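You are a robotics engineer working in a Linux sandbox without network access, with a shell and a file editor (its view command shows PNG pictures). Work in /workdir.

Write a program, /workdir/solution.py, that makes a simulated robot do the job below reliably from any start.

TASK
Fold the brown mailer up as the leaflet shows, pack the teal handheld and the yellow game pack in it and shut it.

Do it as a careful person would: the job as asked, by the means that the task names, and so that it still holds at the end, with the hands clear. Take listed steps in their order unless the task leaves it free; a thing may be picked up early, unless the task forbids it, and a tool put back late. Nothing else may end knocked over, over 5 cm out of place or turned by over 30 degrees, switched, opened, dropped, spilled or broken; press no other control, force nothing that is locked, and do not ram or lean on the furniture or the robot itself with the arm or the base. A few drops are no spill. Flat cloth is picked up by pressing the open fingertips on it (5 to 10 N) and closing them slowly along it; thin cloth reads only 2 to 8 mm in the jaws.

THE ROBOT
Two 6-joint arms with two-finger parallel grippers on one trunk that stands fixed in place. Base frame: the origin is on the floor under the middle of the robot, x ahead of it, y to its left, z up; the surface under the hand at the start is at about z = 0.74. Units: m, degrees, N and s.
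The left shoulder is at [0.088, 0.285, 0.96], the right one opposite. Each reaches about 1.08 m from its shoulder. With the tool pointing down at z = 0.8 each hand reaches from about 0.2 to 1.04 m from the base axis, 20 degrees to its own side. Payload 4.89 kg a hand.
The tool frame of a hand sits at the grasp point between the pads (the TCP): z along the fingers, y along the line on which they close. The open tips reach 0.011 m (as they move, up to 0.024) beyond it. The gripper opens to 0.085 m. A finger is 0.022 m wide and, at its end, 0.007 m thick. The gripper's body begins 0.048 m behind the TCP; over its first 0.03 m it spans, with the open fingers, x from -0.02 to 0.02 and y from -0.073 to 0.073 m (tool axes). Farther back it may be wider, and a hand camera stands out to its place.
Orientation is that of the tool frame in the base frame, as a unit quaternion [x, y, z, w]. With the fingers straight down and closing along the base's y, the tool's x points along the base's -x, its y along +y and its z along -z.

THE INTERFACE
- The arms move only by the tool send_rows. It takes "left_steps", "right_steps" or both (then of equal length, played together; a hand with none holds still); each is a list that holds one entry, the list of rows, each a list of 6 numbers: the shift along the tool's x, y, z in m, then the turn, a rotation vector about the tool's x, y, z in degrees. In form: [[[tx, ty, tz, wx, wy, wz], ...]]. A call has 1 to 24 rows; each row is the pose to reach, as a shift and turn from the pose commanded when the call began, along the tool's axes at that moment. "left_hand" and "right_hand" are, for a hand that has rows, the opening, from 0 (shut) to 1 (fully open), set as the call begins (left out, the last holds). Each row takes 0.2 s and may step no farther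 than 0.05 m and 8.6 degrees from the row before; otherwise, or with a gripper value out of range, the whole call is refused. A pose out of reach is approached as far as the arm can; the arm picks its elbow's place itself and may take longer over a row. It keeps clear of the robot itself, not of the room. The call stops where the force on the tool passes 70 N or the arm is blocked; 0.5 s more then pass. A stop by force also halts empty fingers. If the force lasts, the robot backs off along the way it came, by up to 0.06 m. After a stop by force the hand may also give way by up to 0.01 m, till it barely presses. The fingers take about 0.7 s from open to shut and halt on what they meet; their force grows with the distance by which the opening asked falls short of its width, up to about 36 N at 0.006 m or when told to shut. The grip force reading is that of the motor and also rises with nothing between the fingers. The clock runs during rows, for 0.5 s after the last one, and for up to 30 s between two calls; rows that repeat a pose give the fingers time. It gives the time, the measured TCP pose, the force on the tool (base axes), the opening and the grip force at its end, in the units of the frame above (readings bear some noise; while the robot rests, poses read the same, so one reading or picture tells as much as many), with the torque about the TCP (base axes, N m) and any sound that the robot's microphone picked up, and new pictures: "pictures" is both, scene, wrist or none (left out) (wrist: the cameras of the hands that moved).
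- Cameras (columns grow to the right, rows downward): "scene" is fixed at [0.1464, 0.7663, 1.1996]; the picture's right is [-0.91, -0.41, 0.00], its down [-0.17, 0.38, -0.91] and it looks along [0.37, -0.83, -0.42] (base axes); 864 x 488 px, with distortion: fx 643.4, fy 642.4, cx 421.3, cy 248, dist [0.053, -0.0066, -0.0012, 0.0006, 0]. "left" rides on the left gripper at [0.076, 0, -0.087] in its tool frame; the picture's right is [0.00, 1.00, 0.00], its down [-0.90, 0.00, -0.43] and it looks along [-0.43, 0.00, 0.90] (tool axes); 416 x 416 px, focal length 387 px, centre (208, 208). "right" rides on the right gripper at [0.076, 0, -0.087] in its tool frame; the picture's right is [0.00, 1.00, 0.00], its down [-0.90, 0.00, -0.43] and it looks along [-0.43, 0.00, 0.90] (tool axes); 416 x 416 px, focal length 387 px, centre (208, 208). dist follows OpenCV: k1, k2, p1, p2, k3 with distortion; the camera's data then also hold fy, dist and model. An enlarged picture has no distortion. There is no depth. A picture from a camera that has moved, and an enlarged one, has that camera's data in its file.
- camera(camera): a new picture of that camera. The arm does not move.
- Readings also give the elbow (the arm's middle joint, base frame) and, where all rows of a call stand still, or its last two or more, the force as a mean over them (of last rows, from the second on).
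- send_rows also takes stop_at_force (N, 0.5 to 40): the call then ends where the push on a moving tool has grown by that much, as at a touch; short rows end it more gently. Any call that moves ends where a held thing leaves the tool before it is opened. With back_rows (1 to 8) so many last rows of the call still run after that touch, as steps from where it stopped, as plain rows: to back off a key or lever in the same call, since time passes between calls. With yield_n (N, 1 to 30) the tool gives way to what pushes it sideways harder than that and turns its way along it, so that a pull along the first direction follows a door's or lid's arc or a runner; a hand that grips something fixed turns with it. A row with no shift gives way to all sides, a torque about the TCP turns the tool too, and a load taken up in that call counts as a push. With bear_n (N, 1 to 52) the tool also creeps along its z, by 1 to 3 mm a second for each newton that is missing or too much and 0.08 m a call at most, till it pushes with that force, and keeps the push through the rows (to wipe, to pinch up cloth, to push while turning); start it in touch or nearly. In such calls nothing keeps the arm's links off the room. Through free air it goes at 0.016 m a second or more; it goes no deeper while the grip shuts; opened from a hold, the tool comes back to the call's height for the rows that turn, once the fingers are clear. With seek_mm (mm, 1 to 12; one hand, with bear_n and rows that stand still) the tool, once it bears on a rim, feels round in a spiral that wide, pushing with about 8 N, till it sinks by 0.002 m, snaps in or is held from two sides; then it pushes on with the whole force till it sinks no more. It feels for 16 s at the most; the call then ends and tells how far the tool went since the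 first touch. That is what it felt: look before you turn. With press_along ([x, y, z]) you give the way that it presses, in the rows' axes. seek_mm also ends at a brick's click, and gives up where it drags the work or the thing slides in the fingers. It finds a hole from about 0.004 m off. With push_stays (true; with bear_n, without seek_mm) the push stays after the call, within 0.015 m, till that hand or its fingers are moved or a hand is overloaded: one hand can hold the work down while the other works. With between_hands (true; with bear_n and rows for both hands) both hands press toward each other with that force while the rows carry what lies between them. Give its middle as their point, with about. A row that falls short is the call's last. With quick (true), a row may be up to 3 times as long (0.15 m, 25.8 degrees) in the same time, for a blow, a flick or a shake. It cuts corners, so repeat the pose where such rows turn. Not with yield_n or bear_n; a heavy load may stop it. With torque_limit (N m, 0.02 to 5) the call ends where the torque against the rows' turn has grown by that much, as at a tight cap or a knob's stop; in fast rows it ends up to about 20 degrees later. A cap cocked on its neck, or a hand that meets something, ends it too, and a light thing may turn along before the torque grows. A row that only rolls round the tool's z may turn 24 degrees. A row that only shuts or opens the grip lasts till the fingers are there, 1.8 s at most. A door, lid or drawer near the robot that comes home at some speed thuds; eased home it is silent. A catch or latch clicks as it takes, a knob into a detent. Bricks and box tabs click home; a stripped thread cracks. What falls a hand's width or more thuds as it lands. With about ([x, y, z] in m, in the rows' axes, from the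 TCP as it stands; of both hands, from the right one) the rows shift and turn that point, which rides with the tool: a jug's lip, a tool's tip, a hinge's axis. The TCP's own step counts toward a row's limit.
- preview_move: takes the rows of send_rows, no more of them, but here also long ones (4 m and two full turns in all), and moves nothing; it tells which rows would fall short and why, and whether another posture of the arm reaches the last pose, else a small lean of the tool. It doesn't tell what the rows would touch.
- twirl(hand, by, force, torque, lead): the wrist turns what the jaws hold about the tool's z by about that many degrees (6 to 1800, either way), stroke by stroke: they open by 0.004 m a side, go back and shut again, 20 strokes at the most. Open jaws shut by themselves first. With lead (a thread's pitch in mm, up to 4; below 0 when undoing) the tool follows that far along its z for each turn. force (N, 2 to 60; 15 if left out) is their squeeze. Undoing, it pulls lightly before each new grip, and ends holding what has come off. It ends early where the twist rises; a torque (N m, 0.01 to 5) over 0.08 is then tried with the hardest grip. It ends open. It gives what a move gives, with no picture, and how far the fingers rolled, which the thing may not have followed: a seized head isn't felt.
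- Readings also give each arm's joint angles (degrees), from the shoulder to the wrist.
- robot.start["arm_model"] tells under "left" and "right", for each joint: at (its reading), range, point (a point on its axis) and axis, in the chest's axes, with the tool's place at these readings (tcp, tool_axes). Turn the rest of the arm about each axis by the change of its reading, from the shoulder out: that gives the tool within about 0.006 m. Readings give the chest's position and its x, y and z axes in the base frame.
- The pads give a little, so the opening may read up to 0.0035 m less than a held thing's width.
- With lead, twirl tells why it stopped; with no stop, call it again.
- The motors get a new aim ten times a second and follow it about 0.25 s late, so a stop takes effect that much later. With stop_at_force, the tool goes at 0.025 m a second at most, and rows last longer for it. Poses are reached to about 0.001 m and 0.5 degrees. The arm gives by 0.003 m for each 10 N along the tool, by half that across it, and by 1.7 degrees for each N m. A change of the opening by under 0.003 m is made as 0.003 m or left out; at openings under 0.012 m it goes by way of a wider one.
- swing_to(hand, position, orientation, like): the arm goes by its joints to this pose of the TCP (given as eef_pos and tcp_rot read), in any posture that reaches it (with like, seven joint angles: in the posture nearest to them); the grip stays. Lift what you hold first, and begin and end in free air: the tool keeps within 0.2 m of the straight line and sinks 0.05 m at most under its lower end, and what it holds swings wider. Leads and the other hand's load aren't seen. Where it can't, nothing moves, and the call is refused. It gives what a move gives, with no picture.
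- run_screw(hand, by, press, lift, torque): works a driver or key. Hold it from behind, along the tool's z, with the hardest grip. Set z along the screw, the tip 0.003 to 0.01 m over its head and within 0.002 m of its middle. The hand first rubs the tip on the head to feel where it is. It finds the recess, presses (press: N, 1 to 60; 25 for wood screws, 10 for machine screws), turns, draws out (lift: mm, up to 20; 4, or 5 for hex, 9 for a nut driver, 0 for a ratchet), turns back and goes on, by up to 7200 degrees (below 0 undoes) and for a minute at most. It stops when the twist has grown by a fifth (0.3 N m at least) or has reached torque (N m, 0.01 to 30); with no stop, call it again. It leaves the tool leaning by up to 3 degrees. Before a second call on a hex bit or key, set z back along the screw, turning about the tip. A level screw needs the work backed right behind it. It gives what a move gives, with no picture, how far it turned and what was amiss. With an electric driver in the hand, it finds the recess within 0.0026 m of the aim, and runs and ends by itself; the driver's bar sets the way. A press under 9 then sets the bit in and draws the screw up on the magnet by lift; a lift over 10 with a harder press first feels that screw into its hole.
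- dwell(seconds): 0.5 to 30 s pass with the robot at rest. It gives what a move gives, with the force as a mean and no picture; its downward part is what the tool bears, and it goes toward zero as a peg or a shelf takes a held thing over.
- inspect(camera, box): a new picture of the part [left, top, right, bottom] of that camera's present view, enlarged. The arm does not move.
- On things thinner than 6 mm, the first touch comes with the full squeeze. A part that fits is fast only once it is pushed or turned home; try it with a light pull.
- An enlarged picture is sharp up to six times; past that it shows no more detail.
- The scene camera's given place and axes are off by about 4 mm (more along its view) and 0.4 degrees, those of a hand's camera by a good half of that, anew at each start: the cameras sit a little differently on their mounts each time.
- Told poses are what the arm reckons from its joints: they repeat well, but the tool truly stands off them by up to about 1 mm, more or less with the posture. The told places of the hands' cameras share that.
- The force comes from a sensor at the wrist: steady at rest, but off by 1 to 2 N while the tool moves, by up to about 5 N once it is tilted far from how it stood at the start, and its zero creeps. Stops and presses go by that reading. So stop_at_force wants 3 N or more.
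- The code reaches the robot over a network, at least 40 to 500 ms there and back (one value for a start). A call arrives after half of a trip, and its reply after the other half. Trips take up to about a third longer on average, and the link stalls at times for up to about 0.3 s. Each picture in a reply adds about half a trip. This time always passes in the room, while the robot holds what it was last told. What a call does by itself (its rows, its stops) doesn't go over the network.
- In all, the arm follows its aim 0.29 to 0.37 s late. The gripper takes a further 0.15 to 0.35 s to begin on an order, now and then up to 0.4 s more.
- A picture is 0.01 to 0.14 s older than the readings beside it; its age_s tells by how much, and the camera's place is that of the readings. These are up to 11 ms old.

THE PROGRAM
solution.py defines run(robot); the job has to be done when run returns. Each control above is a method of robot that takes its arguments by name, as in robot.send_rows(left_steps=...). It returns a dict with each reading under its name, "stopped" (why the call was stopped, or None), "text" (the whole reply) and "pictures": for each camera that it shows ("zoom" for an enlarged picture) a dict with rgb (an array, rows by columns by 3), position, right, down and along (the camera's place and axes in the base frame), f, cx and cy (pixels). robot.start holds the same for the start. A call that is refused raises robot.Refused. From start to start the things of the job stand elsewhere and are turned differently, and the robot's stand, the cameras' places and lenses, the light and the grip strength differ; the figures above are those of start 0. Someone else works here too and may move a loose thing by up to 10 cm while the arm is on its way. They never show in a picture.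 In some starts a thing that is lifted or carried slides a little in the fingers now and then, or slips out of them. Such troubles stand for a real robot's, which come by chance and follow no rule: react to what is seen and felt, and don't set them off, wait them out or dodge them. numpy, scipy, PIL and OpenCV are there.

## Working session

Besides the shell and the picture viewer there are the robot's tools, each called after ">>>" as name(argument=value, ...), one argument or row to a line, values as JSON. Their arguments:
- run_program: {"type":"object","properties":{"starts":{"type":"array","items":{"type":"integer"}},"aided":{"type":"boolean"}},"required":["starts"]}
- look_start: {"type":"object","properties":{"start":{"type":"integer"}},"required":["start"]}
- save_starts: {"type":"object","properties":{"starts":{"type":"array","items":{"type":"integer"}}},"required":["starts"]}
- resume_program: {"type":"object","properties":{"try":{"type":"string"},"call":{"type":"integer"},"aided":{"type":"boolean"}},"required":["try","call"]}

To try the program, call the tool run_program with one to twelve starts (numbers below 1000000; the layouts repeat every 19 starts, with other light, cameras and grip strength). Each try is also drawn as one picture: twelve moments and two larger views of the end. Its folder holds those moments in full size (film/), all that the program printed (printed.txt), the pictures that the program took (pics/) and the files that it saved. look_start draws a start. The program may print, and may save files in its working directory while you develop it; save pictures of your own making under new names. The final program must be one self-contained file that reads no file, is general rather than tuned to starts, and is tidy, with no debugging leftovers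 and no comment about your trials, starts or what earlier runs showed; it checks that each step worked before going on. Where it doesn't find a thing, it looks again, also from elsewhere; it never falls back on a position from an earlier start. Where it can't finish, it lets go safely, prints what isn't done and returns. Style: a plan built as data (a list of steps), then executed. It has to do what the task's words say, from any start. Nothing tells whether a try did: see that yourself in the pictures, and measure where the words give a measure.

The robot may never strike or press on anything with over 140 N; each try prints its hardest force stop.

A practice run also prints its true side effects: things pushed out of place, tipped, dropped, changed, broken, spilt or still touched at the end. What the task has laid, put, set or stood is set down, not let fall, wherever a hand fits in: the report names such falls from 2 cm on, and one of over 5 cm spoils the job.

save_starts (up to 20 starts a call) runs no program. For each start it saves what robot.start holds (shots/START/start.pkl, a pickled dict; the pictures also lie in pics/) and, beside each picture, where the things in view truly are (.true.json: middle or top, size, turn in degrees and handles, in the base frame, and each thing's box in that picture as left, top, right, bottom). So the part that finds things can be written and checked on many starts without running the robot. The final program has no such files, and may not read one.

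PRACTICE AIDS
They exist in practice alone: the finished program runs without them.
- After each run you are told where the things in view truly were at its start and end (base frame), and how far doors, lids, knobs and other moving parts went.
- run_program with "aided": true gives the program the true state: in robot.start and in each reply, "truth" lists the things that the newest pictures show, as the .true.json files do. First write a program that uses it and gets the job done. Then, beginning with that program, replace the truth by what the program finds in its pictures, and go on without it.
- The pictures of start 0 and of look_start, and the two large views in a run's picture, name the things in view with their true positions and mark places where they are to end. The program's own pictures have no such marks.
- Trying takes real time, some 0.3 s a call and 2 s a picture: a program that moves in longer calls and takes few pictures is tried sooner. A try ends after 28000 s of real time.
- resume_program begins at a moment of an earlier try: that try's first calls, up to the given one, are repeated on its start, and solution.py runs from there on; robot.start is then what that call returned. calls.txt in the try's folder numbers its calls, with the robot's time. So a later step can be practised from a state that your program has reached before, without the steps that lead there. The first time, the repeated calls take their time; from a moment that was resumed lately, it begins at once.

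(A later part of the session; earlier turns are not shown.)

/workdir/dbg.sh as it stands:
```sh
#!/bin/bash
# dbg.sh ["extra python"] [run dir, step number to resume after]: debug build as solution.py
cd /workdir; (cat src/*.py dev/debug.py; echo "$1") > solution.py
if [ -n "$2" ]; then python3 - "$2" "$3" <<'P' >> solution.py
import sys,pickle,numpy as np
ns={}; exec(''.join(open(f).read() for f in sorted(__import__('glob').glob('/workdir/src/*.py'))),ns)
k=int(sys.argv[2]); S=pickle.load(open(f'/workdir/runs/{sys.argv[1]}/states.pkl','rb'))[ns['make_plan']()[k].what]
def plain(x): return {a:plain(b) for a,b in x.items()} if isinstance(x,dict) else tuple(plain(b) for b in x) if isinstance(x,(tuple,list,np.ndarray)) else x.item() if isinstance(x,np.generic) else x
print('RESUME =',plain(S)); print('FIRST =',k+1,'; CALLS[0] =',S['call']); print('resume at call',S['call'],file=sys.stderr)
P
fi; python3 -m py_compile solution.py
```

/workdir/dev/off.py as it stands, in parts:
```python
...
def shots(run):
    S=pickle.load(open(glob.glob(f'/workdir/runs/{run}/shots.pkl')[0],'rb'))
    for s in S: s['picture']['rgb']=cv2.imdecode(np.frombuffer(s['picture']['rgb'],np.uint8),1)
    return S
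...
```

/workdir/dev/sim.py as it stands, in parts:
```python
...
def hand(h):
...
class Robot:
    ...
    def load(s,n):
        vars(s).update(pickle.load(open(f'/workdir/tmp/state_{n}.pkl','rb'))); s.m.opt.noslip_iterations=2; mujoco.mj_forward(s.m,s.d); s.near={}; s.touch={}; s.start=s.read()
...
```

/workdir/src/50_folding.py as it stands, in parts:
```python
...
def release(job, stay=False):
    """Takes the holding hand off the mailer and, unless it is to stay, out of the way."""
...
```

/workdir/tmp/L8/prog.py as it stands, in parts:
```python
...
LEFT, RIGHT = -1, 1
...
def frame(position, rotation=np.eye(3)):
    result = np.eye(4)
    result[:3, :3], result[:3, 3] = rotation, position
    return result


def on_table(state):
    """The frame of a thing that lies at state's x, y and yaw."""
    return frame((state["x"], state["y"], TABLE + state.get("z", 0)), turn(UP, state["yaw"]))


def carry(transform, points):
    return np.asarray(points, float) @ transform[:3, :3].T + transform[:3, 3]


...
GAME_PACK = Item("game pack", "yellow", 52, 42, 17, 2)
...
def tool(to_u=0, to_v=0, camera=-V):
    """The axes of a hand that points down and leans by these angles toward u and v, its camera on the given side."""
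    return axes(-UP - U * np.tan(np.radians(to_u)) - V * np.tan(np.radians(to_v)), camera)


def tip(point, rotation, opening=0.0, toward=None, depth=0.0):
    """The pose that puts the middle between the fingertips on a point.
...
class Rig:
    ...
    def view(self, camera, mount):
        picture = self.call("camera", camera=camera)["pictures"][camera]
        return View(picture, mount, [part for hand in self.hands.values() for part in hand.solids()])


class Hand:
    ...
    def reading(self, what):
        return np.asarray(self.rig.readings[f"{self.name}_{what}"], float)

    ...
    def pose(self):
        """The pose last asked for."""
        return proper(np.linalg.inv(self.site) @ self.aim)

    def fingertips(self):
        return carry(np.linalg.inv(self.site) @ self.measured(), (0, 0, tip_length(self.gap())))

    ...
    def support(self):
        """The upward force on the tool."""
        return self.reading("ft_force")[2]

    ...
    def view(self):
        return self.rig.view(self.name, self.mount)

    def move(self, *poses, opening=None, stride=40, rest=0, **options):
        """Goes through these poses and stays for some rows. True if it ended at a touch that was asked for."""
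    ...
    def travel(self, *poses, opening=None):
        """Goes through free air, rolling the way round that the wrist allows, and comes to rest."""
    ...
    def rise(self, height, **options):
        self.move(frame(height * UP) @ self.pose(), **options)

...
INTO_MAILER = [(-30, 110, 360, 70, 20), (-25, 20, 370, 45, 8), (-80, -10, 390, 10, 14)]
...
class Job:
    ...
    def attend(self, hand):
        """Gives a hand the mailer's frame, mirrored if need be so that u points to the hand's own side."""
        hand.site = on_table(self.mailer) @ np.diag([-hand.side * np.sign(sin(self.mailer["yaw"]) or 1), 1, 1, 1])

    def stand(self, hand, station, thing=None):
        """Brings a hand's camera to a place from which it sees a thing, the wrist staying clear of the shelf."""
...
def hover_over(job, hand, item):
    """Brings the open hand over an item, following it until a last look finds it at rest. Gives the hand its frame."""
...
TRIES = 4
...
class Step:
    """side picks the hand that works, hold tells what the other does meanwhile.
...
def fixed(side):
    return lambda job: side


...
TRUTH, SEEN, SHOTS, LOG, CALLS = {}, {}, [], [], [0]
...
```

View /workdir/tmp/v.png

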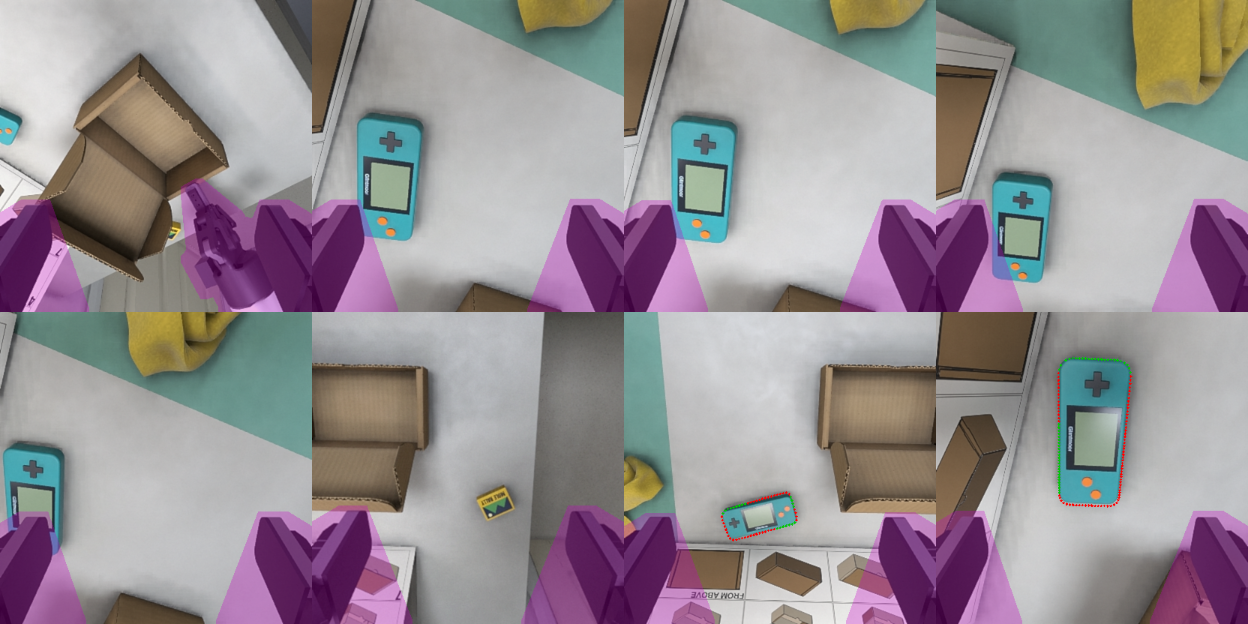

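```bash
cd /workdir; cat > dev/events.py <<'E'
import sys,pickle,numpy as np
for run in sys.argv[1:]:
    S=pickle.load(open(f'/workdir/runs/{run}/shots.pkl','rb')); last={}; o=[]
    for i,s in enumerate(S):
        for k in ('teal handheld','yellow game pack','brown mailer'):
            t=s['truth'].get(k)
            if not t: continue
            p=np.r_[np.array(t['centre'])*1e3,t['yaw']]
            if k in last and np.linalg.norm(p[:2]-last[k][0][:2])>12: o.append('%s #%d-%d %s>%s t%s'%(k.split()[1],last[k][1],s['call'],last[k][0].round().astype(int).tolist(),p.round().astype(int).tolist(),t.get('tilt')))
            if 'seen' not in s or k in s['seen'] or k not in last: last[k]=p,s['call']
    print(run,*o,sep='\n   ')
E
python3 dev/events.py 054_start36 054_start31 054_start22;  awk '/== pack the handheld/{f=1} f{print} /== slide/{exit}' runs/054_start31/log.txt | cut -c1-170 | sed -n 8,50p; sed -n 10,40p runs/054_start36/log.txt | cut -c1-100
```

```text
054_start36
   game #16-26 [424, 194, 748, -64]>[539, 195, 748, -64] t0
   mailer #49-63 [313, -5, 741, -93]>[369, -8, 741, -90] t0
   handheld #82-89 [516, -277, 749, 110]>[560, -204, 749, 104] t0
   handheld #308-319 [560, -204, 749, 104]>[382, -13, 752, 89] t0
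   handheld #319-326 [382, -13, 752, 89]>[410, -14, 752, 89] t0
   game #338-349 [539, 195, 748, -64]>[359, 2, 751, -91] t0
054_start31
   game #16-26 [455, 257, 748, 134]>[690, 255, 748, 134] t0
   handheld #276-289 [571, -239, 749, -87]>[482, -201, 749, -82] t0
   handheld #307-318 [482, -201, 749, -82]>[466, 28, 752, -91] t0
   handheld #318-325 [466, 28, 752, -91]>[494, 28, 752, -91] t0
   game #337-348 [690, 255, 748, 134]>[442, 44, 751, 89] t0
054_start22
   game #33-43 [699, 81, 748, -114]>[688, 135, 748, -114] t0
   handheld #308-320 [588, -244, 749, -22]>[429, 10, 752, 91] t0
   handheld #320-327 [429, 10, 752, 91]>[454, 12, 752, 91] t0
   game #339-350 [688, 135, 748, -114]>[402, 26, 751, -89] t0
  look 48 r x1 moved 0.4 err (0.1 -1.0 0.1) lid=-29/-30 flap=68/66 front=89/90
  #274 588s r 9 tip [268.2 111.2 147.8] F [ 0.7  0.1 -1.1] g85.2 other 31
  #275 592s r 14 tip [ -0.8   0.5 138.2] F [-0.3  0.3 -0.3] g85.2 other 30
  #277 594s r 4 tip [ 0.6  0.2 38.5] F [-0.4 -0.4 -0.6] g68.4 other 31
  #278 596s r 1 tip [ 0.7  0.2 10.6] F [-1.   0.   0.1] g68.4 other 31
  #279 598s r 5 tip [ 0.6 -0.2  7.1] F [-1.3 -0.8  1.1] g52.0 other 32
  #280 600s r 4 tip [ 0.6 -0.1 84. ] F [-0.3  0.3 -1.8] g52.0 other 30
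  #281 602s r 14 tip [187.6 -64.3  80.7] F [ 0.1  0.  -0.6] g0.0 other 34 stopped in row 7 (right hand): the held thing left the tool; the commanded pose is now the measu
==> FAILED @464,29,-91 h? g(0.5 0.2 -0.7)
  #282 604s r 3 tip [187.5 -64.6  80.7] F [ 0.4  0.1 -0.1] g20.0 other 34
  #283 605s r 4 tip [187.3 -64.9 150.5] F [ 1.2  0.1 -1. ] g20.0 other 34
  #284 608s r 7 tip [ 361.  -87. 1036.] F [ 0.  -0.5  0.3] g85.2 other 31
  #285 609s l 1 tip [88.9  5.2 65.2] F [0.3 0.5 3. ] g0.0 other 0
  #286 610s l 5 tip [157.2  10.  177. ] F [-0.7 -1.  -0.2] g0.0 other 0
  #287 613s l 10 tip [ 360.  142. 1020.] F [-0.4  0.   0.2] g84.8 other 0
== pack the handheld
  #288 615s l 6 tip [457.  77. 995.] F [ 0.3 -0.3  0. ] g84.8 other 0
  #290 617s l 5 tip [469.  19. 994.] F [ 0.   0.5 -1.2] g84.8 other 0
  #292 620s l 6 tip [ 439.    9. 1019.] F [ 0.3 -0.1 -0.4] g84.8 other 0
  #294 622s l 8 tip [ 361.  145. 1036.] F [-0.6 -0.9 -0.1] g84.8 other 0
  #295 625s l 9 tip [ 499.  189. 1099.] F [ 0.  -0.8 -0.8] g84.8 other 1
  #297 628s l 9 tip [ 361.  145. 1036.] F [-0.3 -0.7  0.3] g84.8 other 0
  #298 631s r 9 tip [ 500. -130. 1100.] F [-0.7  0.2 -1. ] g85.2 other -0
  #300 634s r 9 tip [ 360.  -87. 1036.] F [-0.1 -0.4  0. ] g85.2 other 0
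  #301 637s l 10 tip [160.7   9.1 193.4] F [-0.6 -1.6  0.5] g0.0 other -0
  look 55 r x1 moved 1.3 err (-0.3 -0.6 -0.1) lid=-29/-30 flap=67/66 front=89/90
  #303 640s l 8 tip [91.6  5.6 69.8] F [-0.6 -1.8  0.5] g0.0 other 0
  #304 642s l 6 tip [89.3  5.7 63.1] F [ 2.7 -7.3 31. ] g0.0 other 0
  look 56 r x1 moved 0.3 err (-0.0 -0.6 -0.1) lid=-29/-30 flap=67/66 front=89/90
  #306 645s r 9 tip [  0.6   0.5 137.6] F [-0.4 -0.  -0.2] g85.2 other 31
  #308 648s r 4 tip [-0.5 -0.1 37.5] F [0.4 0.3 0.5] g68.0 other 31
  #309 650s r 1 tip [-0.4 -0.6 10.2] F [ 1.  -0.  -0.1] g68.0 other 31
  #310 652s r 5 tip [-0.2 -0.4  6.8] F [-0.7 -0.9  2.2] g52.0 other 31
  #311 654s r 4 tip [-0.5 -0.2 83.8] F [-0.2 -0.2 -1.8] g52.0 other 31
  #312 657s r 13 tip [ 0.8  0.9 83.2] F [-0.5 -0.8 -1.6] g52.0 other 31
  #313 661s r 2 tip [ 0.5  0.5 17.3] F [ 0.3 -0.2 -1.3] g52.0 other 31 stopped in row 2 (right hand): the force on the tool changed by as much as was asked; the commanded
  #314 663s r 4 tip [ 0.   0.8 19.2] F [ 0.4 -2.3 -0.7] g58.8 other 30
  #315 665s r 4 tip [ 0.7  0.8 83.8] F [ 0.9 -0.6 -0.8] g59.2 other 30
  #316 666s r 3 tip [  0.2 -65.  154.4] F [ 0.5  0.2 -0.1] g59.2 other 30
  #317 668s r 4 tip [457. -19. 996.] F [-0.6 -0.2 -1.1] g85.2 other 30
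==>  @465,28,-91 h(-0.1 1.6 0.1) g(0.5 0.2 -0.7)
== slide the handheld to the back wall
  #14 24s l 8 tip [200.5 100.1 148.6] F [ 0.3 -0.5 -0.2] g85.2 other 0
  #15 26s l 5 tip [  0.2  -0.7 138.5] F [0.2 0.7 0.1] g85.2 other -0
  #17 28s l 4 tip [-0.6 -0.1 36.3] F [0.  0.1 0.1] g68.4 other -0
  #18 30s l 1 tip [-0.3 -0.2 10.3] F [-0.4  0.3  0.1] g68.4 other 0
  #19 33s l 5 tip [-0.4 -0.3  6.6] F [-0.1  0.5  0.3] g52.1 other 0
  #20 34s l 2 tip [-0.8 -0.3 30. ] F [-0.   0.7 -0.7] g52.1 other -0
  #21 35s l 3 tip [-0.3 -0.1 30.1] F [-0.2  0.8 -0.5] g52.1 other -0
  #22 38s l 1 tip [-0.4 -0.2  6.7] F [0.1 0.5 0.3] g52.1 other -0 stopped in row 1 (left hand): the 
  #23 40s l 4 tip [-0.4 -0.2  8.2] F [-0.3  0.3  0. ] g58.8 other -0
  #24 41s l 4 tip [-0.6  0.2 83.9] F [-0.3  0.6 -0.2] g58.8 other -0
  #25 43s l 3 tip [ -0.4  -0.4 137.9] F [-0.4  1.  -0.2] g85.2 other -1
  #27 46s l 12 tip [ 267.  111. 1037.] F [-0.1 -0.6 -0.8] g85.2 other -0
==>  @313,-6,267 h(1.8 -5.9 2.5) g(0.7 0.3 -0.5)
== lift the lid's edge
  #28 49s l 9 tip [ 60.5 -23.7 139.6] F [-1.5 -0.6 -0.6] g0.0 other -0
  look 9 r x1 moved 0.4 err (0.0 -0.7 -0.3) lid=-1/-0 flap=-1/-0 back=0/-0 front=0/0
  #30 52s l 8 tip [  0.8 -27.8   8.5] F [-1.2 -0.1 -0.3] g0.0 other -0
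  #31 54s l 6 tip [  0.6 -27.6   4.7] F [-0.9 -5.3 38.3] g0.0 other -0
  look 10 r x1 moved 0.3 err (0.1 -0.8 -0.3) lid=-0/-0 flap=-1/-0 back=0/-0 front=0/0
  #33 preview every row is in reach
  #34 59s r 21 tip [ -0.1 288.9  90.6] F [0.2 0.1 0.2] g0.0 other 38
  #35 61s r 4 tip [ -0.3 288.7   9.8] F [ 0.7 -0.3  0.2] g0.0 other 38
  #36 63s r 7 tip [ -0.2 287.3  -0.2] F [ 1.3 -0.6  5.6] g0.0 other 38
  #37 68s r 21 tip [ -0.2 244.6 103.5] F [-0.   7.3  3.4] g0.0 other 38
  #38 70s r 3 tip [ -0.1 282.9 129.4] F [ 0.7 -0.5  0.4] g0.0 other 38
  #39 72s r 6 tip [199.9 283.1 129.4] F [ 0.1  0.3 -0.2] g0.0 other 38
  #40 77s r 21 tip [ 266. -122. 1035.] F [ 1.2 -0.1  0. ] g85.2 other 38
  look 11 r x1 moved 0.5 err (0.6 -0.9 -0.3) lid=11/11 flap=0/1 back=0/-0 front=0/0
==>  @314,-6,267 
== raise the back wall
  #42 82s r 21 tip [119.9 244.9 100.6] F [0.6 1.6 1.4] g0.0 other 38
```

```bash
cd /workdir
cat > tmp/exp.py <<'E'

def where(job, hand, tag):
    job.stand(hand, INTO_MAILER[0]); hand.view(); M=np.linalg.inv(on_table(job.mailer))
    print(tag, *[(carry(M, np.array(TRUTH[k]["centre"])*1e3), TRUTH[k]["yaw"], TRUTH[k]["tilt"]) for k in ("teal handheld","yellow game pack")])
def exp(job, hand):
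    where(job, hand, "start")
    for at, to, force in (((0,1),(0,24),4), ((0,24),(-10,-10),8)):
        job.attend(hand); r = tool()
        hand.travel(tip((*at, 90), r), opening=0); hand.move(tip((*at, 30), r))
        print(hand.move(tip((*at, 10), r), stop_at_force=3), hand.fingertips(), hand.support())
        hand.move(frame((to[0]-at[0], to[1]-at[1], 0)) @ hand.pose(), stride=3, bear_n=force, rest=2); print(hand.fingertips(), hand.reading("ft_force"))
        hand.rise(80); where(job, hand, "dragged")
    release(job); hand = job.hands[LEFT]; hover_over(job, hand, GAME_PACK); r = tool(camera=-U)
    hand.move(tip((0,0,30), r), opening=0, rest=2); print(hand.move(tip((0,0,8), r), stop_at_force=3), hand.fingertips())
    hand.move(frame((0, 40, 0)) @ hand.pose(), stride=3, bear_n=5, rest=2); print(hand.fingertips(), hand.reading("ft_force"))
    hand.rise(120); hand.view(); print(TRUTH["yellow game pack"])
make_plan = lambda: [Step("exp", exp, fixed(RIGHT))]; TRIES = 1
E
./dbg.sh "$(cat tmp/exp.py)" 052_start0 20; python3 -c "
import pickle; S=pickle.load(open('runs/052_start0/states.pkl','rb')); print({k[:22]:v['call'] for k,v in S.items()})"
```

```text
{'find the blank and the': 13, "lift the lid's edge": 26, 'raise the back wall': 34, 'bring the mailer squar': 48, 'lift the front wall': 62, 'fold the back wall up': 76, 'fold the front wall up': 89, 'fold the right back ea': 102, 'fold the right front e': 108, 'set the walls upright': 114, "lift the right side's ": 130, 'roll the right side wa': 149, 'fold the left back ear': 164, 'fold the left front ea': 170, "lift the left side's e": 185, 'roll the left side wal': 205, "fold the lid's left wi": 221, "fold the lid's right w": 238, "fold the lid's flap": 248, 'pack the handheld': 269, 'slide the handheld to ':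 276, 'pack the game pack': 303, 'shut the lid': 334}resume at call 269
```

>>> resume_program(
  try="052_start0",
  call=269,
  aided=true,
)

```text
start 0: the program ran to its end; ended at 600 s after 30 calls; force stops 0; side effects: none; picture: runs/055_start0/film.png
truly, at the start (base frame, m): brown mailer middle [0.431, 0.077, 0.741], turned -95.0 degrees; teal handheld middle [0.582, -0.201, 0.749], turned -124.0 degrees; brown mailer inside top [0.435, 0.076, 0.743], turned -95.0 degrees; yellow game pack middle [0.631, 0.272, 0.748], turned 87.0 degrees; brown mailer right back ear middle [0.505, -0.048, 0.741], turned to 0.0 degrees (shut 90.0, open 0.0); brown mailer right lid wing middle [0.592, -0.045, 0.741], turned to 0.0 degrees (shut 90.0, open 0.0); brown mailer right inner wall middle [0.414, -0.113, 0.741], turned to 0.0 degrees (shut 90.0, open 0.0); brown mailer right wall top middle [0.417, -0.081, 0.741], turned to 0.0 degrees (shut 90.0, open 0.0); brown mailer right outer wall middle [0.42, -0.048, 0.741], turned to -0.0 degrees (shut 90.0, open 0.0); brown mailer lid middle [0.601, 0.061, 0.741], turned to -0.0 degrees (shut 90.0, open 0.0); brown mailer back wall middle [0.517, 0.069, 0.741], turned to -0.0 degrees (shut 90.0, open 0.0); brown mailer left inner wall middle [0.448, 0.267, 0.741], turned to 0.0 degrees (shut 90.0, open 0.0); brown mailer tuck flap middle [0.681, 0.054, 0.741], turned to -0.0 degrees (shut 90.0, open 0.0); brown mailer right front ear middle [0.336, -0.032, 0.741], turned to -0.0 degrees (shut 90.0, open 0.0); brown mailer left wall top middle [0.445, 0.235, 0.741], turned to 0.0 degrees (shut 90.0, open 0.0); brown mailer left back ear middle [0.526, 0.186, 0.741], turned to 0.0 degrees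 (shut 90.0, open 0.0)
truly, at the end (base frame, m): brown mailer middle [0.454, 0.041, 0.741], turned -92.0 degrees; teal handheld middle [0.444, 0.053, 0.752], turned -89.0 degrees; brown mailer inside top [0.458, 0.041, 0.743], turned -92.0 degrees; yellow game pack middle [0.631, 0.271, 0.748], turned 87.0 degrees; brown mailer right lid wing middle [0.517, -0.044, 0.86], turned to 96.3 degrees (shut 90.0, open 0.0); brown mailer left lid wing middle [0.523, 0.121, 0.86], turned to 95.3 degrees (shut 90.0, open 0.0); brown mailer tuck flap middle [0.55, 0.037, 0.916], turned to 66.4 degrees (shut 90.0, open 0.0); brown mailer left wall top middle [0.457, 0.133, 0.8], turned to 93.1 degrees (shut 90.0, open 0.0); brown mailer right wall top middle [0.45, -0.052, 0.8], turned to 92.3 degrees (shut 90.0, open 0.0); brown mailer left outer wall middle [0.457, 0.137, 0.771], turned to 89.5 degrees (shut 90.0, open 0.0); brown mailer left inner wall middle [0.457, 0.13, 0.771], turned to 86.2 degrees (shut 90.0, open 0.0); brown mailer right outer wall middle [0.45, -0.055, 0.771], turned to 89.5 degrees (shut 90.0, open 0.0); brown mailer right inner wall middle [0.45, -0.048, 0.771], turned to 87.0 degrees (shut 90.0, open 0.0); brown mailer lid middle [0.538, 0.038, 0.848], turned to -29.3 degrees (shut 90.0, open 0.0); brown mailer front wall middle [0.397, 0.043, 0.771], turned to 89.4 degrees (shut 90.0, open 0.0); brown mailer right back ear middle [0.482, -0.053, 0.77], turned to 89.5 degrees (shut 90.0, open 0.0)
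truly, parts that move: brown mailer right back ear turns from 90 (shut) to 0 (open) degrees: 0 at the start, -43.2 to 150.8 on the way, 89.5 at the end; brown mailer right lid wing turns from 90 (shut) to 0 (open) degrees: 0 at the start, 0 to 167.2 on the way, 96.3 at the end; brown mailer right inner wall turns from 90 (shut) to 0 (open) degrees: 0 at the start, 0 to 131.2 on the way, 87 at the end; brown mailer right wall top turns from 90 (shut) to 0 (open) degrees: 0 at the start, -0.4 to 94.4 on the way, 92.3 at the end; brown mailer right outer wall turns from 90 (shut) to 0 (open) degrees: -0 at the start, -0.1 to 90.5 on the way, 89.5 at the end; brown mailer lid turns from 90 (shut) to 0 (open) degrees: -0 at the start, -55.9 to 35.2 on the way, -29.3 at the end; brown mailer back wall turns from 90 (shut) to 0 (open) degrees: -0 at the start, -0 to 150.7 on the way, 89.4 at the end; brown mailer left inner wall turns from 90 (shut) to 0 (open) degrees: 0 at the start, 0 to 139.5 on the way, 86.2 at the end
start (array([ 0. ,  0.2, 12. ]), -92.0, 0) (array([-235.4,  169.9,    8. ]), 87.0, 0)
True [-0.   0.7 21.1] 0.0
[-1.2 23.3 21.3] [-2.7  0.1  3.9]
dragged (array([ 0.3, 22.2, 12. ]), -93.0, 0) (array([-235.4,  169.9,    8. ]), 87.0, 0)
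True [ 0.1 23.5 21.2] 0.0
[-10.7  -7.8  21.1] [ 3.4 -0.5  6.8]
dragged (array([-10.7, -10.1,  12. ]), -89.0, 0) (array([-235.4,  169.9,    8. ]), 87.0, 0)
True [ 0.5  0.2 17.1]
[ 0.3 40.7 13.4] [-0.4 -0.1  0.4]
{'name': 'yellow game pack', 'centre': [0.631, 0.271, 0.748], 'size': [0.052, 0.042, 0.017], 'yaw': 87.0, 'tilt': 0, 'foot_top_z': [0.74, 0.757]}
#295 591s exp  @454,42,-92 (-0.2 1.0 0.2)  h(10.1 -9.1 -2.5) g(0.0 0.4 -0.3)
The mailer is folded, packed and shut.
```

```bash
cd /workdir; wc -l src/*.py; cat src/10_geometry.py
```

```text
  179 src/10_geometry.py
  212 src/20_vision.py
  178 src/30_hands.py
  213 src/40_job.py
  313 src/50_folding.py
  116 src/60_packing.py
  123 src/70_plan.py
 1334 total
"""Folds the brown mailer as its leaflet shows, packs the handheld and the game pack in it and shuts it.

Lengths are in mm, angles in degrees and forces in N. The mailer's own frame has its origin on the table under
the middle of the floor panel, u to the right as seen from the front wall, v toward the lid and z up.
A side is -1 for left and +1 for right. One hand holds the mailer down while the other folds it.
"""
from dataclasses import dataclass, field
from functools import partial
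from itertools import product
from operator import itemgetter
from typing import Callable, Optional

import cv2
import numpy as np
from scipy.ndimage import map_coordinates
from scipy.spatial.transform import Rotation

LEFT, RIGHT = -1, 1
SIDE_NAME = {LEFT: "left", RIGHT: "right"}
U, V, UP = np.eye(3)
TABLE = 740.0


class Trouble(Exception):
    """Something did not go as it should; the step can be tried again."""


# ---------------------------------------------------------------------------------------------- geometry

def sin(angle):
    return np.sin(np.radians(angle))


def cos(angle):
    return np.cos(np.radians(angle))


def bearing(x, y):
    return np.degrees(np.arctan2(y, x))


def wrap(angle, period=360):
    return (angle + period / 2) % period - period / 2


def unit(vector):
    return np.asarray(vector, float) / np.linalg.norm(vector)


def turn(axis, angle):
    return cv2.Rodrigues(np.asarray(axis, float) * np.radians(angle))[0]


def axes(z, x):
    """The axes whose z is as given and whose x is as near as can be to the one given."""
    z = unit(z)
    x = unit(x - z * np.dot(x, z))
    return np.column_stack([x, np.cross(z, x), z])


def frame(position, rotation=np.eye(3)):
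    result = np.eye(4)
    result[:3, :3], result[:3, 3] = rotation, position
    return result


def on_table(state):
    """The frame of a thing that lies at state's x, y and yaw."""
    return frame((state["x"], state["y"], TABLE + state.get("z", 0)), turn(UP, state["yaw"]))


def carry(transform, points):
    return np.asarray(points, float) @ transform[:3, :3].T + transform[:3, 3]


def turn_between(start, end):
    return Rotation.from_matrix(start[:3, :3].T @ end[:3, :3]).as_rotvec(degrees=True)


def distance(start, end):
    """The shift and the turn from one frame to another."""
    return np.linalg.norm(end[:3, 3] - start[:3, 3]), np.linalg.norm(turn_between(start, end))


def blend(start, end, share):
    return frame(start[:3, 3] + (end[:3, 3] - start[:3, 3]) * share,
                 start[:3, :3] @ turn(turn_between(start, end), share))


def rectangle(u0, u1, v0, v1):
    return [(u0, v0), (u1, v0), (u1, v1), (u0, v1)]


def prism(outline, bottom, top):
    return np.array([(u, v, z) for z in (bottom, top) for u, v in outline])


# ---------------------------------------------------------------------------------------------- the things

CARD = 2.7              # thickness of the board; the creases lie in its middle plane
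HALF = CARD / 2
WALL_V = 56.4           # creases of the front and back walls
WALL = 59.0             # height of these walls
LID = 109.5
FLAP = 52.6
WING_U = 84.5           # creases of the lid's wings
EAR_U = 92.5            # creases of the ears
SIDE_U = 95.9           # creases of the outer side walls
RIDGE_U = 158.0         # middle of the strip that becomes a side wall's ridge
TAB_U = 218.3           # free edge of an inner side wall
RIDGE_TOP = 61.6
LID_HINGE = np.array([0, WALL_V, HALF + WALL])


def blank():
    """The mailer's panels as laid flat: name -> (parent, point on the crease, its axis, outline)."""
    lid_v = WALL_V + WALL
    flap_v = lid_v + LID
    flap = [(80.7, flap_v), (80.7, 256.5), (79.1, 264.5), (74.5, 271.3), (67.7, 275.9), (59.7, flap_v + FLAP)]
    ear = [(EAR_U, 59.3), (140.5, 59.3), (144, 63), (144, 97), (119, 111), (EAR_U, 113.5)]
    wing = [(WING_U, 118), (92, 119), (100, 122), (110, 130), (120, 141), (134.3, 163), (134.3, 199.5), (WING_U, 218)]
    inner = [(161.7, -53.6), (TAB_U, -50.6), (TAB_U, 50.6), (161.7, 53.6)]
    panels = {
        "floor": (None, None, None, rectangle(-SIDE_U, SIDE_U, -WALL_V, WALL_V)),
        "front": ("floor", -WALL_V * V, -U, rectangle(-EAR_U, EAR_U, -lid_v, -WALL_V)),
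        "back": ("floor", WALL_V * V, U, rectangle(-EAR_U, EAR_U, WALL_V, lid_v)),
        "lid": ("back", lid_v * V, U, rectangle(-WING_U, WING_U, lid_v, flap_v)),
        "flap": ("lid", flap_v * V, U, flap + [(-u, v) for u, v in flap[::-1]]),
    }
    for side, name in SIDE_NAME.items():
        for part, parent, crease, outline in (
                ("front ear", "front", EAR_U, [(u, -v) for u, v in ear]),
                ("back ear", "back", EAR_U, ear),
                ("wing", "lid", WING_U, wing),
                ("outer", "floor", SIDE_U, rectangle(SIDE_U, 154.8, -58, 58)),
                ("ridge", f"{name} outer", 154.8, rectangle(154.8, 161.7, -53.8, 53.8)),
                ("inner", f"{name} ridge", 161.7, inner)):
            panels[f"{name} {part}"] = (parent, side * crease * U, -side * V, [(side * u, v) for u, v in outline])
    return panels


class Mailer:
    """Its state holds x, y, yaw and the angle of each panel's crease."""
    name, colour = "mailer", "brown"
    panels = blank()
    slabs = {name: prism(panel[3], -HALF, HALF) for name, panel in panels.items()}
    flat = {name: 0.0 for name in panels if name != "floor"}

    def solids(self, state):
        frames = {"floor": on_table(state) @ frame(HALF * UP)}
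        for name in self.flat:
            parent, point, axis, _ = self.panels[name]
            fold = turn(axis, state[name])
            frames[name] = frames[parent] @ frame(point - fold @ point, fold)
        return [carry(frames[name], slab) for name, slab in self.slabs.items()]


@dataclass(frozen=True)
class Item:
    """A flat block with rounded corners. Its state holds x, y, z and the yaw of its length."""
    name: str
    colour: str
    length: float
    width: float
    height: float
    rounding: float

    def solids(self, state):
        half = np.array([self.length, self.width]) / 2 - self.rounding
        outline = [half * np.sign([cos(corner), sin(corner)]) + self.rounding * np.array([cos(angle), sin(angle)])
                   for corner in (45, 135, 225, 315) for angle in (corner - 45, corner, corner + 45)]
        return [carry(on_table(state), prism(outline, 1, self.height - 1))]


MAILER = Mailer()
HANDHELD = Item("handheld", "teal", 120, 52, 18, 8)
GAME_PACK = Item("game pack", "yellow", 52, 42, 17, 2)
```

```bash
cd /workdir; cat src/20_vision.py
```

```text
# ---------------------------------------------------------------------------------------------- seeing

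COLOURS = {"brown": (12, 39.5, 0.17), "yellow": (39.5, 66, 0.42), "teal": (173, 205, 0.40)}  # hues, least saturation


def silhouette(shapes, size, scale=1.0):
    """A mask of the convex hulls of these sets of pixel positions."""
    mask = np.zeros(size, np.uint8)
    for pixels in shapes:
        corners = np.clip(((pixels + 0.5) * scale - 0.5) * 16, -1e5, 1e5).astype(np.int32)
        cv2.fillConvexPoly(mask, cv2.convexHull(corners), 1, shift=4)
    return mask


def block(size):
    return np.ones((size, size), np.uint8)


class View:
    """One picture with its camera. mount corrects the camera's told place: a shift and a turn in its own axes."""

    def __init__(self, picture, mount, occluders):
        rgb = picture["rgb"]
        self.focal, self.centre = picture["f"], np.array([picture["cx"], picture["cy"]]) - 0.5
        if "dist" in picture:
            lens = np.array([[self.focal, 0, self.centre[0]], [0, self.focal, self.centre[1]], [0, 0, 1]])
            rgb = cv2.undistort(rgb, lens, np.asarray(picture["dist"], float))
        self.told = frame(1000 * np.asarray(picture["position"]),
                          axes(picture["along"], np.asarray(picture["right"], float)))
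        self.mount, self.size, self.known = mount, rgb.shape[:2], {}
        self.rgb = (rgb / self.white(rgb) / 255).astype(np.float32)
        near = [part for part in occluders if (carry(np.linalg.inv(self.camera()), part)[:, 2] > 20).all()]
        self.hidden = cv2.dilate(silhouette([self.project(part) for part in near], self.size), block(9))

    @staticmethod
    def white(rgb):
        """The colour cast, from the grey parts of the picture."""
        pixels = rgb[::3, ::3].reshape(-1, 3).astype(float)
        high, low = pixels.max(1), pixels.min(1)
        grey = pixels[(high - low < 0.2 * high) & (high > 90) & (high < 252)]
        return np.median(grey / grey.mean(1, keepdims=True), 0) if len(grey) > 200 else np.ones(3)

    def camera(self):
        return self.told @ frame(self.mount[:3], turn(self.mount[3:], 1))

    def project(self, points):
        camera = self.camera()
        local = (points - camera[:3, 3]) @ camera[:3, :3]
        return local[..., :2] / np.maximum(local[..., 2:], 10) * self.focal + self.centre

    def ground(self, pixels, height):
        """Where the rays of these pixels meet the plane at this height over the table."""
        camera = self.camera()
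        rays = np.column_stack([(pixels - self.centre) / self.focal, np.ones(len(pixels))]) @ camera[:3, :3].T
        return camera[:2, 3] + rays[:, :2] * (TABLE + height - camera[2, 3]) / np.minimum(rays[:, 2:], -0.05)

    def open_at(self, pixels):
        """Which of these pixels lie in the picture and are not behind the robot."""
        return map_coordinates(self.hidden, np.moveaxis(pixels, -1, 0)[::-1], order=0, cval=1) == 0

    def area(self, colour):
        """For a colour: its mask, a small map of votes for and against it, and the distance from its edge."""
        if colour not in self.known:
            low, high, least = COLOURS[colour]
            fine = cv2.resize(cv2.GaussianBlur(self.rgb, (0, 0), 0.6), None, fx=2, fy=2, interpolation=cv2.INTER_CUBIC)
            hue, saturation, value = cv2.split(cv2.cvtColor(np.maximum(fine, 0), cv2.COLOR_RGB2HSV))
            mask = ((hue > low) & (hue < high) & (saturation > least) & (value > 0.08)).astype(np.uint8)
            mask = cv2.morphologyEx(cv2.morphologyEx(mask, cv2.MORPH_OPEN, block(3)), cv2.MORPH_CLOSE, block(7))
            if colour != "brown":       # the items bear screens and labels within their colour
                outlines = cv2.findContours(mask, cv2.RETR_EXTERNAL, cv2.CHAIN_APPROX_SIMPLE)[0]
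                mask = silhouette([outline[:, 0] for outline in outlines], mask.shape)
            outside, inside = (cv2.distanceTransform(part, cv2.DIST_L2, 5) for part in (1 - mask, mask))
            edge = np.minimum(outside, 200) - np.minimum(inside, 200) + mask - 0.5
            edge = cv2.resize(edge, self.size[::-1], interpolation=cv2.INTER_AREA) / 2
            votes = np.where(edge < 0, 1.0, -1.0) * (1 - self.hidden)
            if colour == "brown":       # an item may lie in or before the mailer
                votes[self.area("teal")[0] | self.area("yellow")[0]] = 0
            self.known[colour] = edge < 0, cv2.resize(votes, None, fx=0.5, fy=0.5, interpolation=cv2.INTER_AREA), edge
        return self.known[colour]

    def blobs(self, colour):
        """The pixels of each patch of this colour, the largest first."""
        count, labels, stats, _ = cv2.connectedComponentsWithStats(self.area(colour)[0].astype(np.uint8))
        order = sorted(range(1, count), key=lambda label: -stats[label, cv2.CC_STAT_AREA])
        return [np.argwhere(labels == label)[:, ::-1] for label in order[:4] if stats[label, cv2.CC_STAT_AREA] > 40]

    def marks(self, solids):
        """Where thin dark lines lie on the table, apart from these solids: the leaflet's foot, a cloth's folds."""
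        grey = cv2.GaussianBlur(self.rgb.min(2), (0, 0), 0.7)
        known = cv2.dilate(silhouette([self.project(solid) for solid in solids], self.size), block(17)) | self.hidden
        dark = (grey < 0.8 * cv2.morphologyEx(grey, cv2.MORPH_CLOSE, block(7))) & (known == 0)
        _, labels, stats, _ = cv2.connectedComponentsWithStats(dark.astype(np.uint8))
        return self.ground(np.argwhere(dark & (stats[labels, cv2.CC_STAT_AREA] > 15))[:, ::-1], 0)

    def overlap(self, thing, state):
        """Pixels of the thing's colour that it would cover in this state, less those of other colours."""
        votes = self.area(thing.colour)[1]
        return votes[silhouette([self.project(solid) for solid in thing.solids(state)], votes.shape, 0.5) > 0].sum()

    def outline(self, solids):
        """Samples of the visible outline of these solids, each as two corner numbers and a share between them."""
        shapes = [self.project(solid) for solid in solids]
        covered = cv2.morphologyEx(silhouette(shapes, self.size), cv2.MORPH_CLOSE, block(7))
        samples, first = [], 0
        for pixels in shapes:
            hull = cv2.convexHull(pixels.astype(np.float32), returnPoints=False)[:, 0]
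            for a, b in zip(hull, np.roll(hull, -1)):
                along = pixels[b] - pixels[a]
                count = min(int(np.linalg.norm(along) / 4), 120)
                if count:
                    shares = (np.arange(count) + 0.5) / count
                    points = pixels[a] + shares[:, None] * along
                    beside = points + 2.5 * unit((along[1], -along[0]))
                    free = map_coordinates(covered, beside.T[::-1], order=0, cval=1) == 0
                    samples += [(first + a, first + b, share) for share in shares[free & self.open_at(points)]]
            first += len(pixels)
        return np.array(samples).reshape(-1, 3)

    def misfit(self, thing, solids, samples):
        """How many pixels each sample of the outline lies outside the thing's colour."""
        corners, shares = np.vstack(solids)[samples[:, :2].astype(int)], samples[:, 2:]
        pixels = self.project(corners[:, 0] * (1 - shares) + corners[:, 1] * shares)
        return map_coordinates(self.area(thing.colour)[2], pixels.T[::-1], order=1, mode="nearest")

    def agreement(self, thing, state):
        """The share of the thing's outline that the picture bears out."""
        solids = thing.solids(state)
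        misfit = self.misfit(thing, solids, self.outline(solids))
        return np.sum(abs(misfit) < 2) / max(len(misfit), 30)


def climb(view, thing, guess, free):
    """Changes the free entries of a guess in ever smaller steps while it fits better. Gives its score and the state.

    A crease counts as less likely the farther it is from its guess, so one that the outline doesn't show stays put.
    """
    def score(state):
        return view.overlap(thing, state) - sum(abs(state[name] - guess[name]) for name in free if name not in PLACE)

    best, state = score(guess), guess
    for step in (16, 8, 4, 2):
        for _ in range(8):
            before = best
            for name, sign in product(free, (1, -1)):
                trial = {**state, name: state[name] + sign * step * (0.5 if name == "yaw" else 1)}
                best, state = max((best, state), (score(trial), trial), key=itemgetter(0))
            if best == before:
                break
    return best, state


def refine(views, thing, state, free, mounts=()):
    """Fits the free entries of the state, and the given camera mounts, to the outlines in the views."""
    spread = np.array([50 if name in PLACE else 6 for name in free] + [3, 3, 4, 0.3, 0.3, 0.3] * len(mounts))
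    change = np.zeros(len(spread))

    def changed(by):
        for number, mount in enumerate(mounts):
            mount[:] = by[len(free) + 6 * number:][:6]
        return {**state, **{name: state[name] + amount for name, amount in zip(free, by)}}

    def misfits(by):
        solids = thing.solids(changed(by))
        return np.concatenate([view.misfit(thing, solids, part) for view, part in zip(views, samples)])

    for softness in (6, 3, 1.5, 1):
        samples = [view.outline(thing.solids(changed(change))) for view in views]
        for _ in range(3):
            misfit = misfits(change)
            slope = np.column_stack([(misfits(change + nudge) - misfits(change - nudge)) / (2 * nudge.sum())
                                     for nudge in np.diag(np.minimum(spread / 10, 0.3))])
            weighted = slope.T * 0.5 / (1 + (misfit / softness) ** 2) ** 2
            change -= np.linalg.solve(weighted @ slope + np.diag(spread ** -2.0),
                                      weighted @ misfit + change / spread ** 2)
    return changed(change)


PLACE = ["x", "y", "yaw"]


def match(view, thing, guesses, free=()):
    """The best fit that starts from one of these guesses, or None if the picture does not bear it out."""
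    if not guesses:
        return None
    free = PLACE + list(free)
    _, state = max((climb(view, thing, guess, free) for guess in guesses), key=itemgetter(0))
    state = refine([view], thing, state, free)
    return state if view.agreement(thing, state) > 0.55 else None


def search_mailer(view, folds):
    """Looks for the mailer, folded as given, all over the picture."""
    guesses = []
    for pixels, yaw in product(view.blobs("brown")[:2], range(0, 360, 15)):
        state = {**folds, "x": 0, "y": 0, "yaw": yaw}
        middle = np.vstack(MAILER.solids(state)).mean(0)
        state["x"], state["y"] = view.ground(pixels, middle[2] - TABLE).mean(0) - middle[:2]
        guesses.append(state)
    return match(view, MAILER, sorted(guesses, key=partial(view.overlap, MAILER))[-6:])


def search_item(view, item, height=0.0):
    """Looks for an item that lies at this height over the table and is wholly in view, all over the picture."""
    for pixels in view.blobs(item.colour):
        (x, y), sides, yaw = cv2.minAreaRect(view.ground(pixels, height + item.height / 2).astype(np.float32))
        if 0.6 * item.length < max(sides) < item.length + 60 and 0.6 * item.width < min(sides) < item.width + 60:
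            state = match(view, item, [{"x": x, "y": y, "z": height, "yaw": yaw + more} for more in (0, 45, 90, 135)])
            if state and view.open_at(view.project(item.solids(state)[0])).all():
                return state
    return None
```

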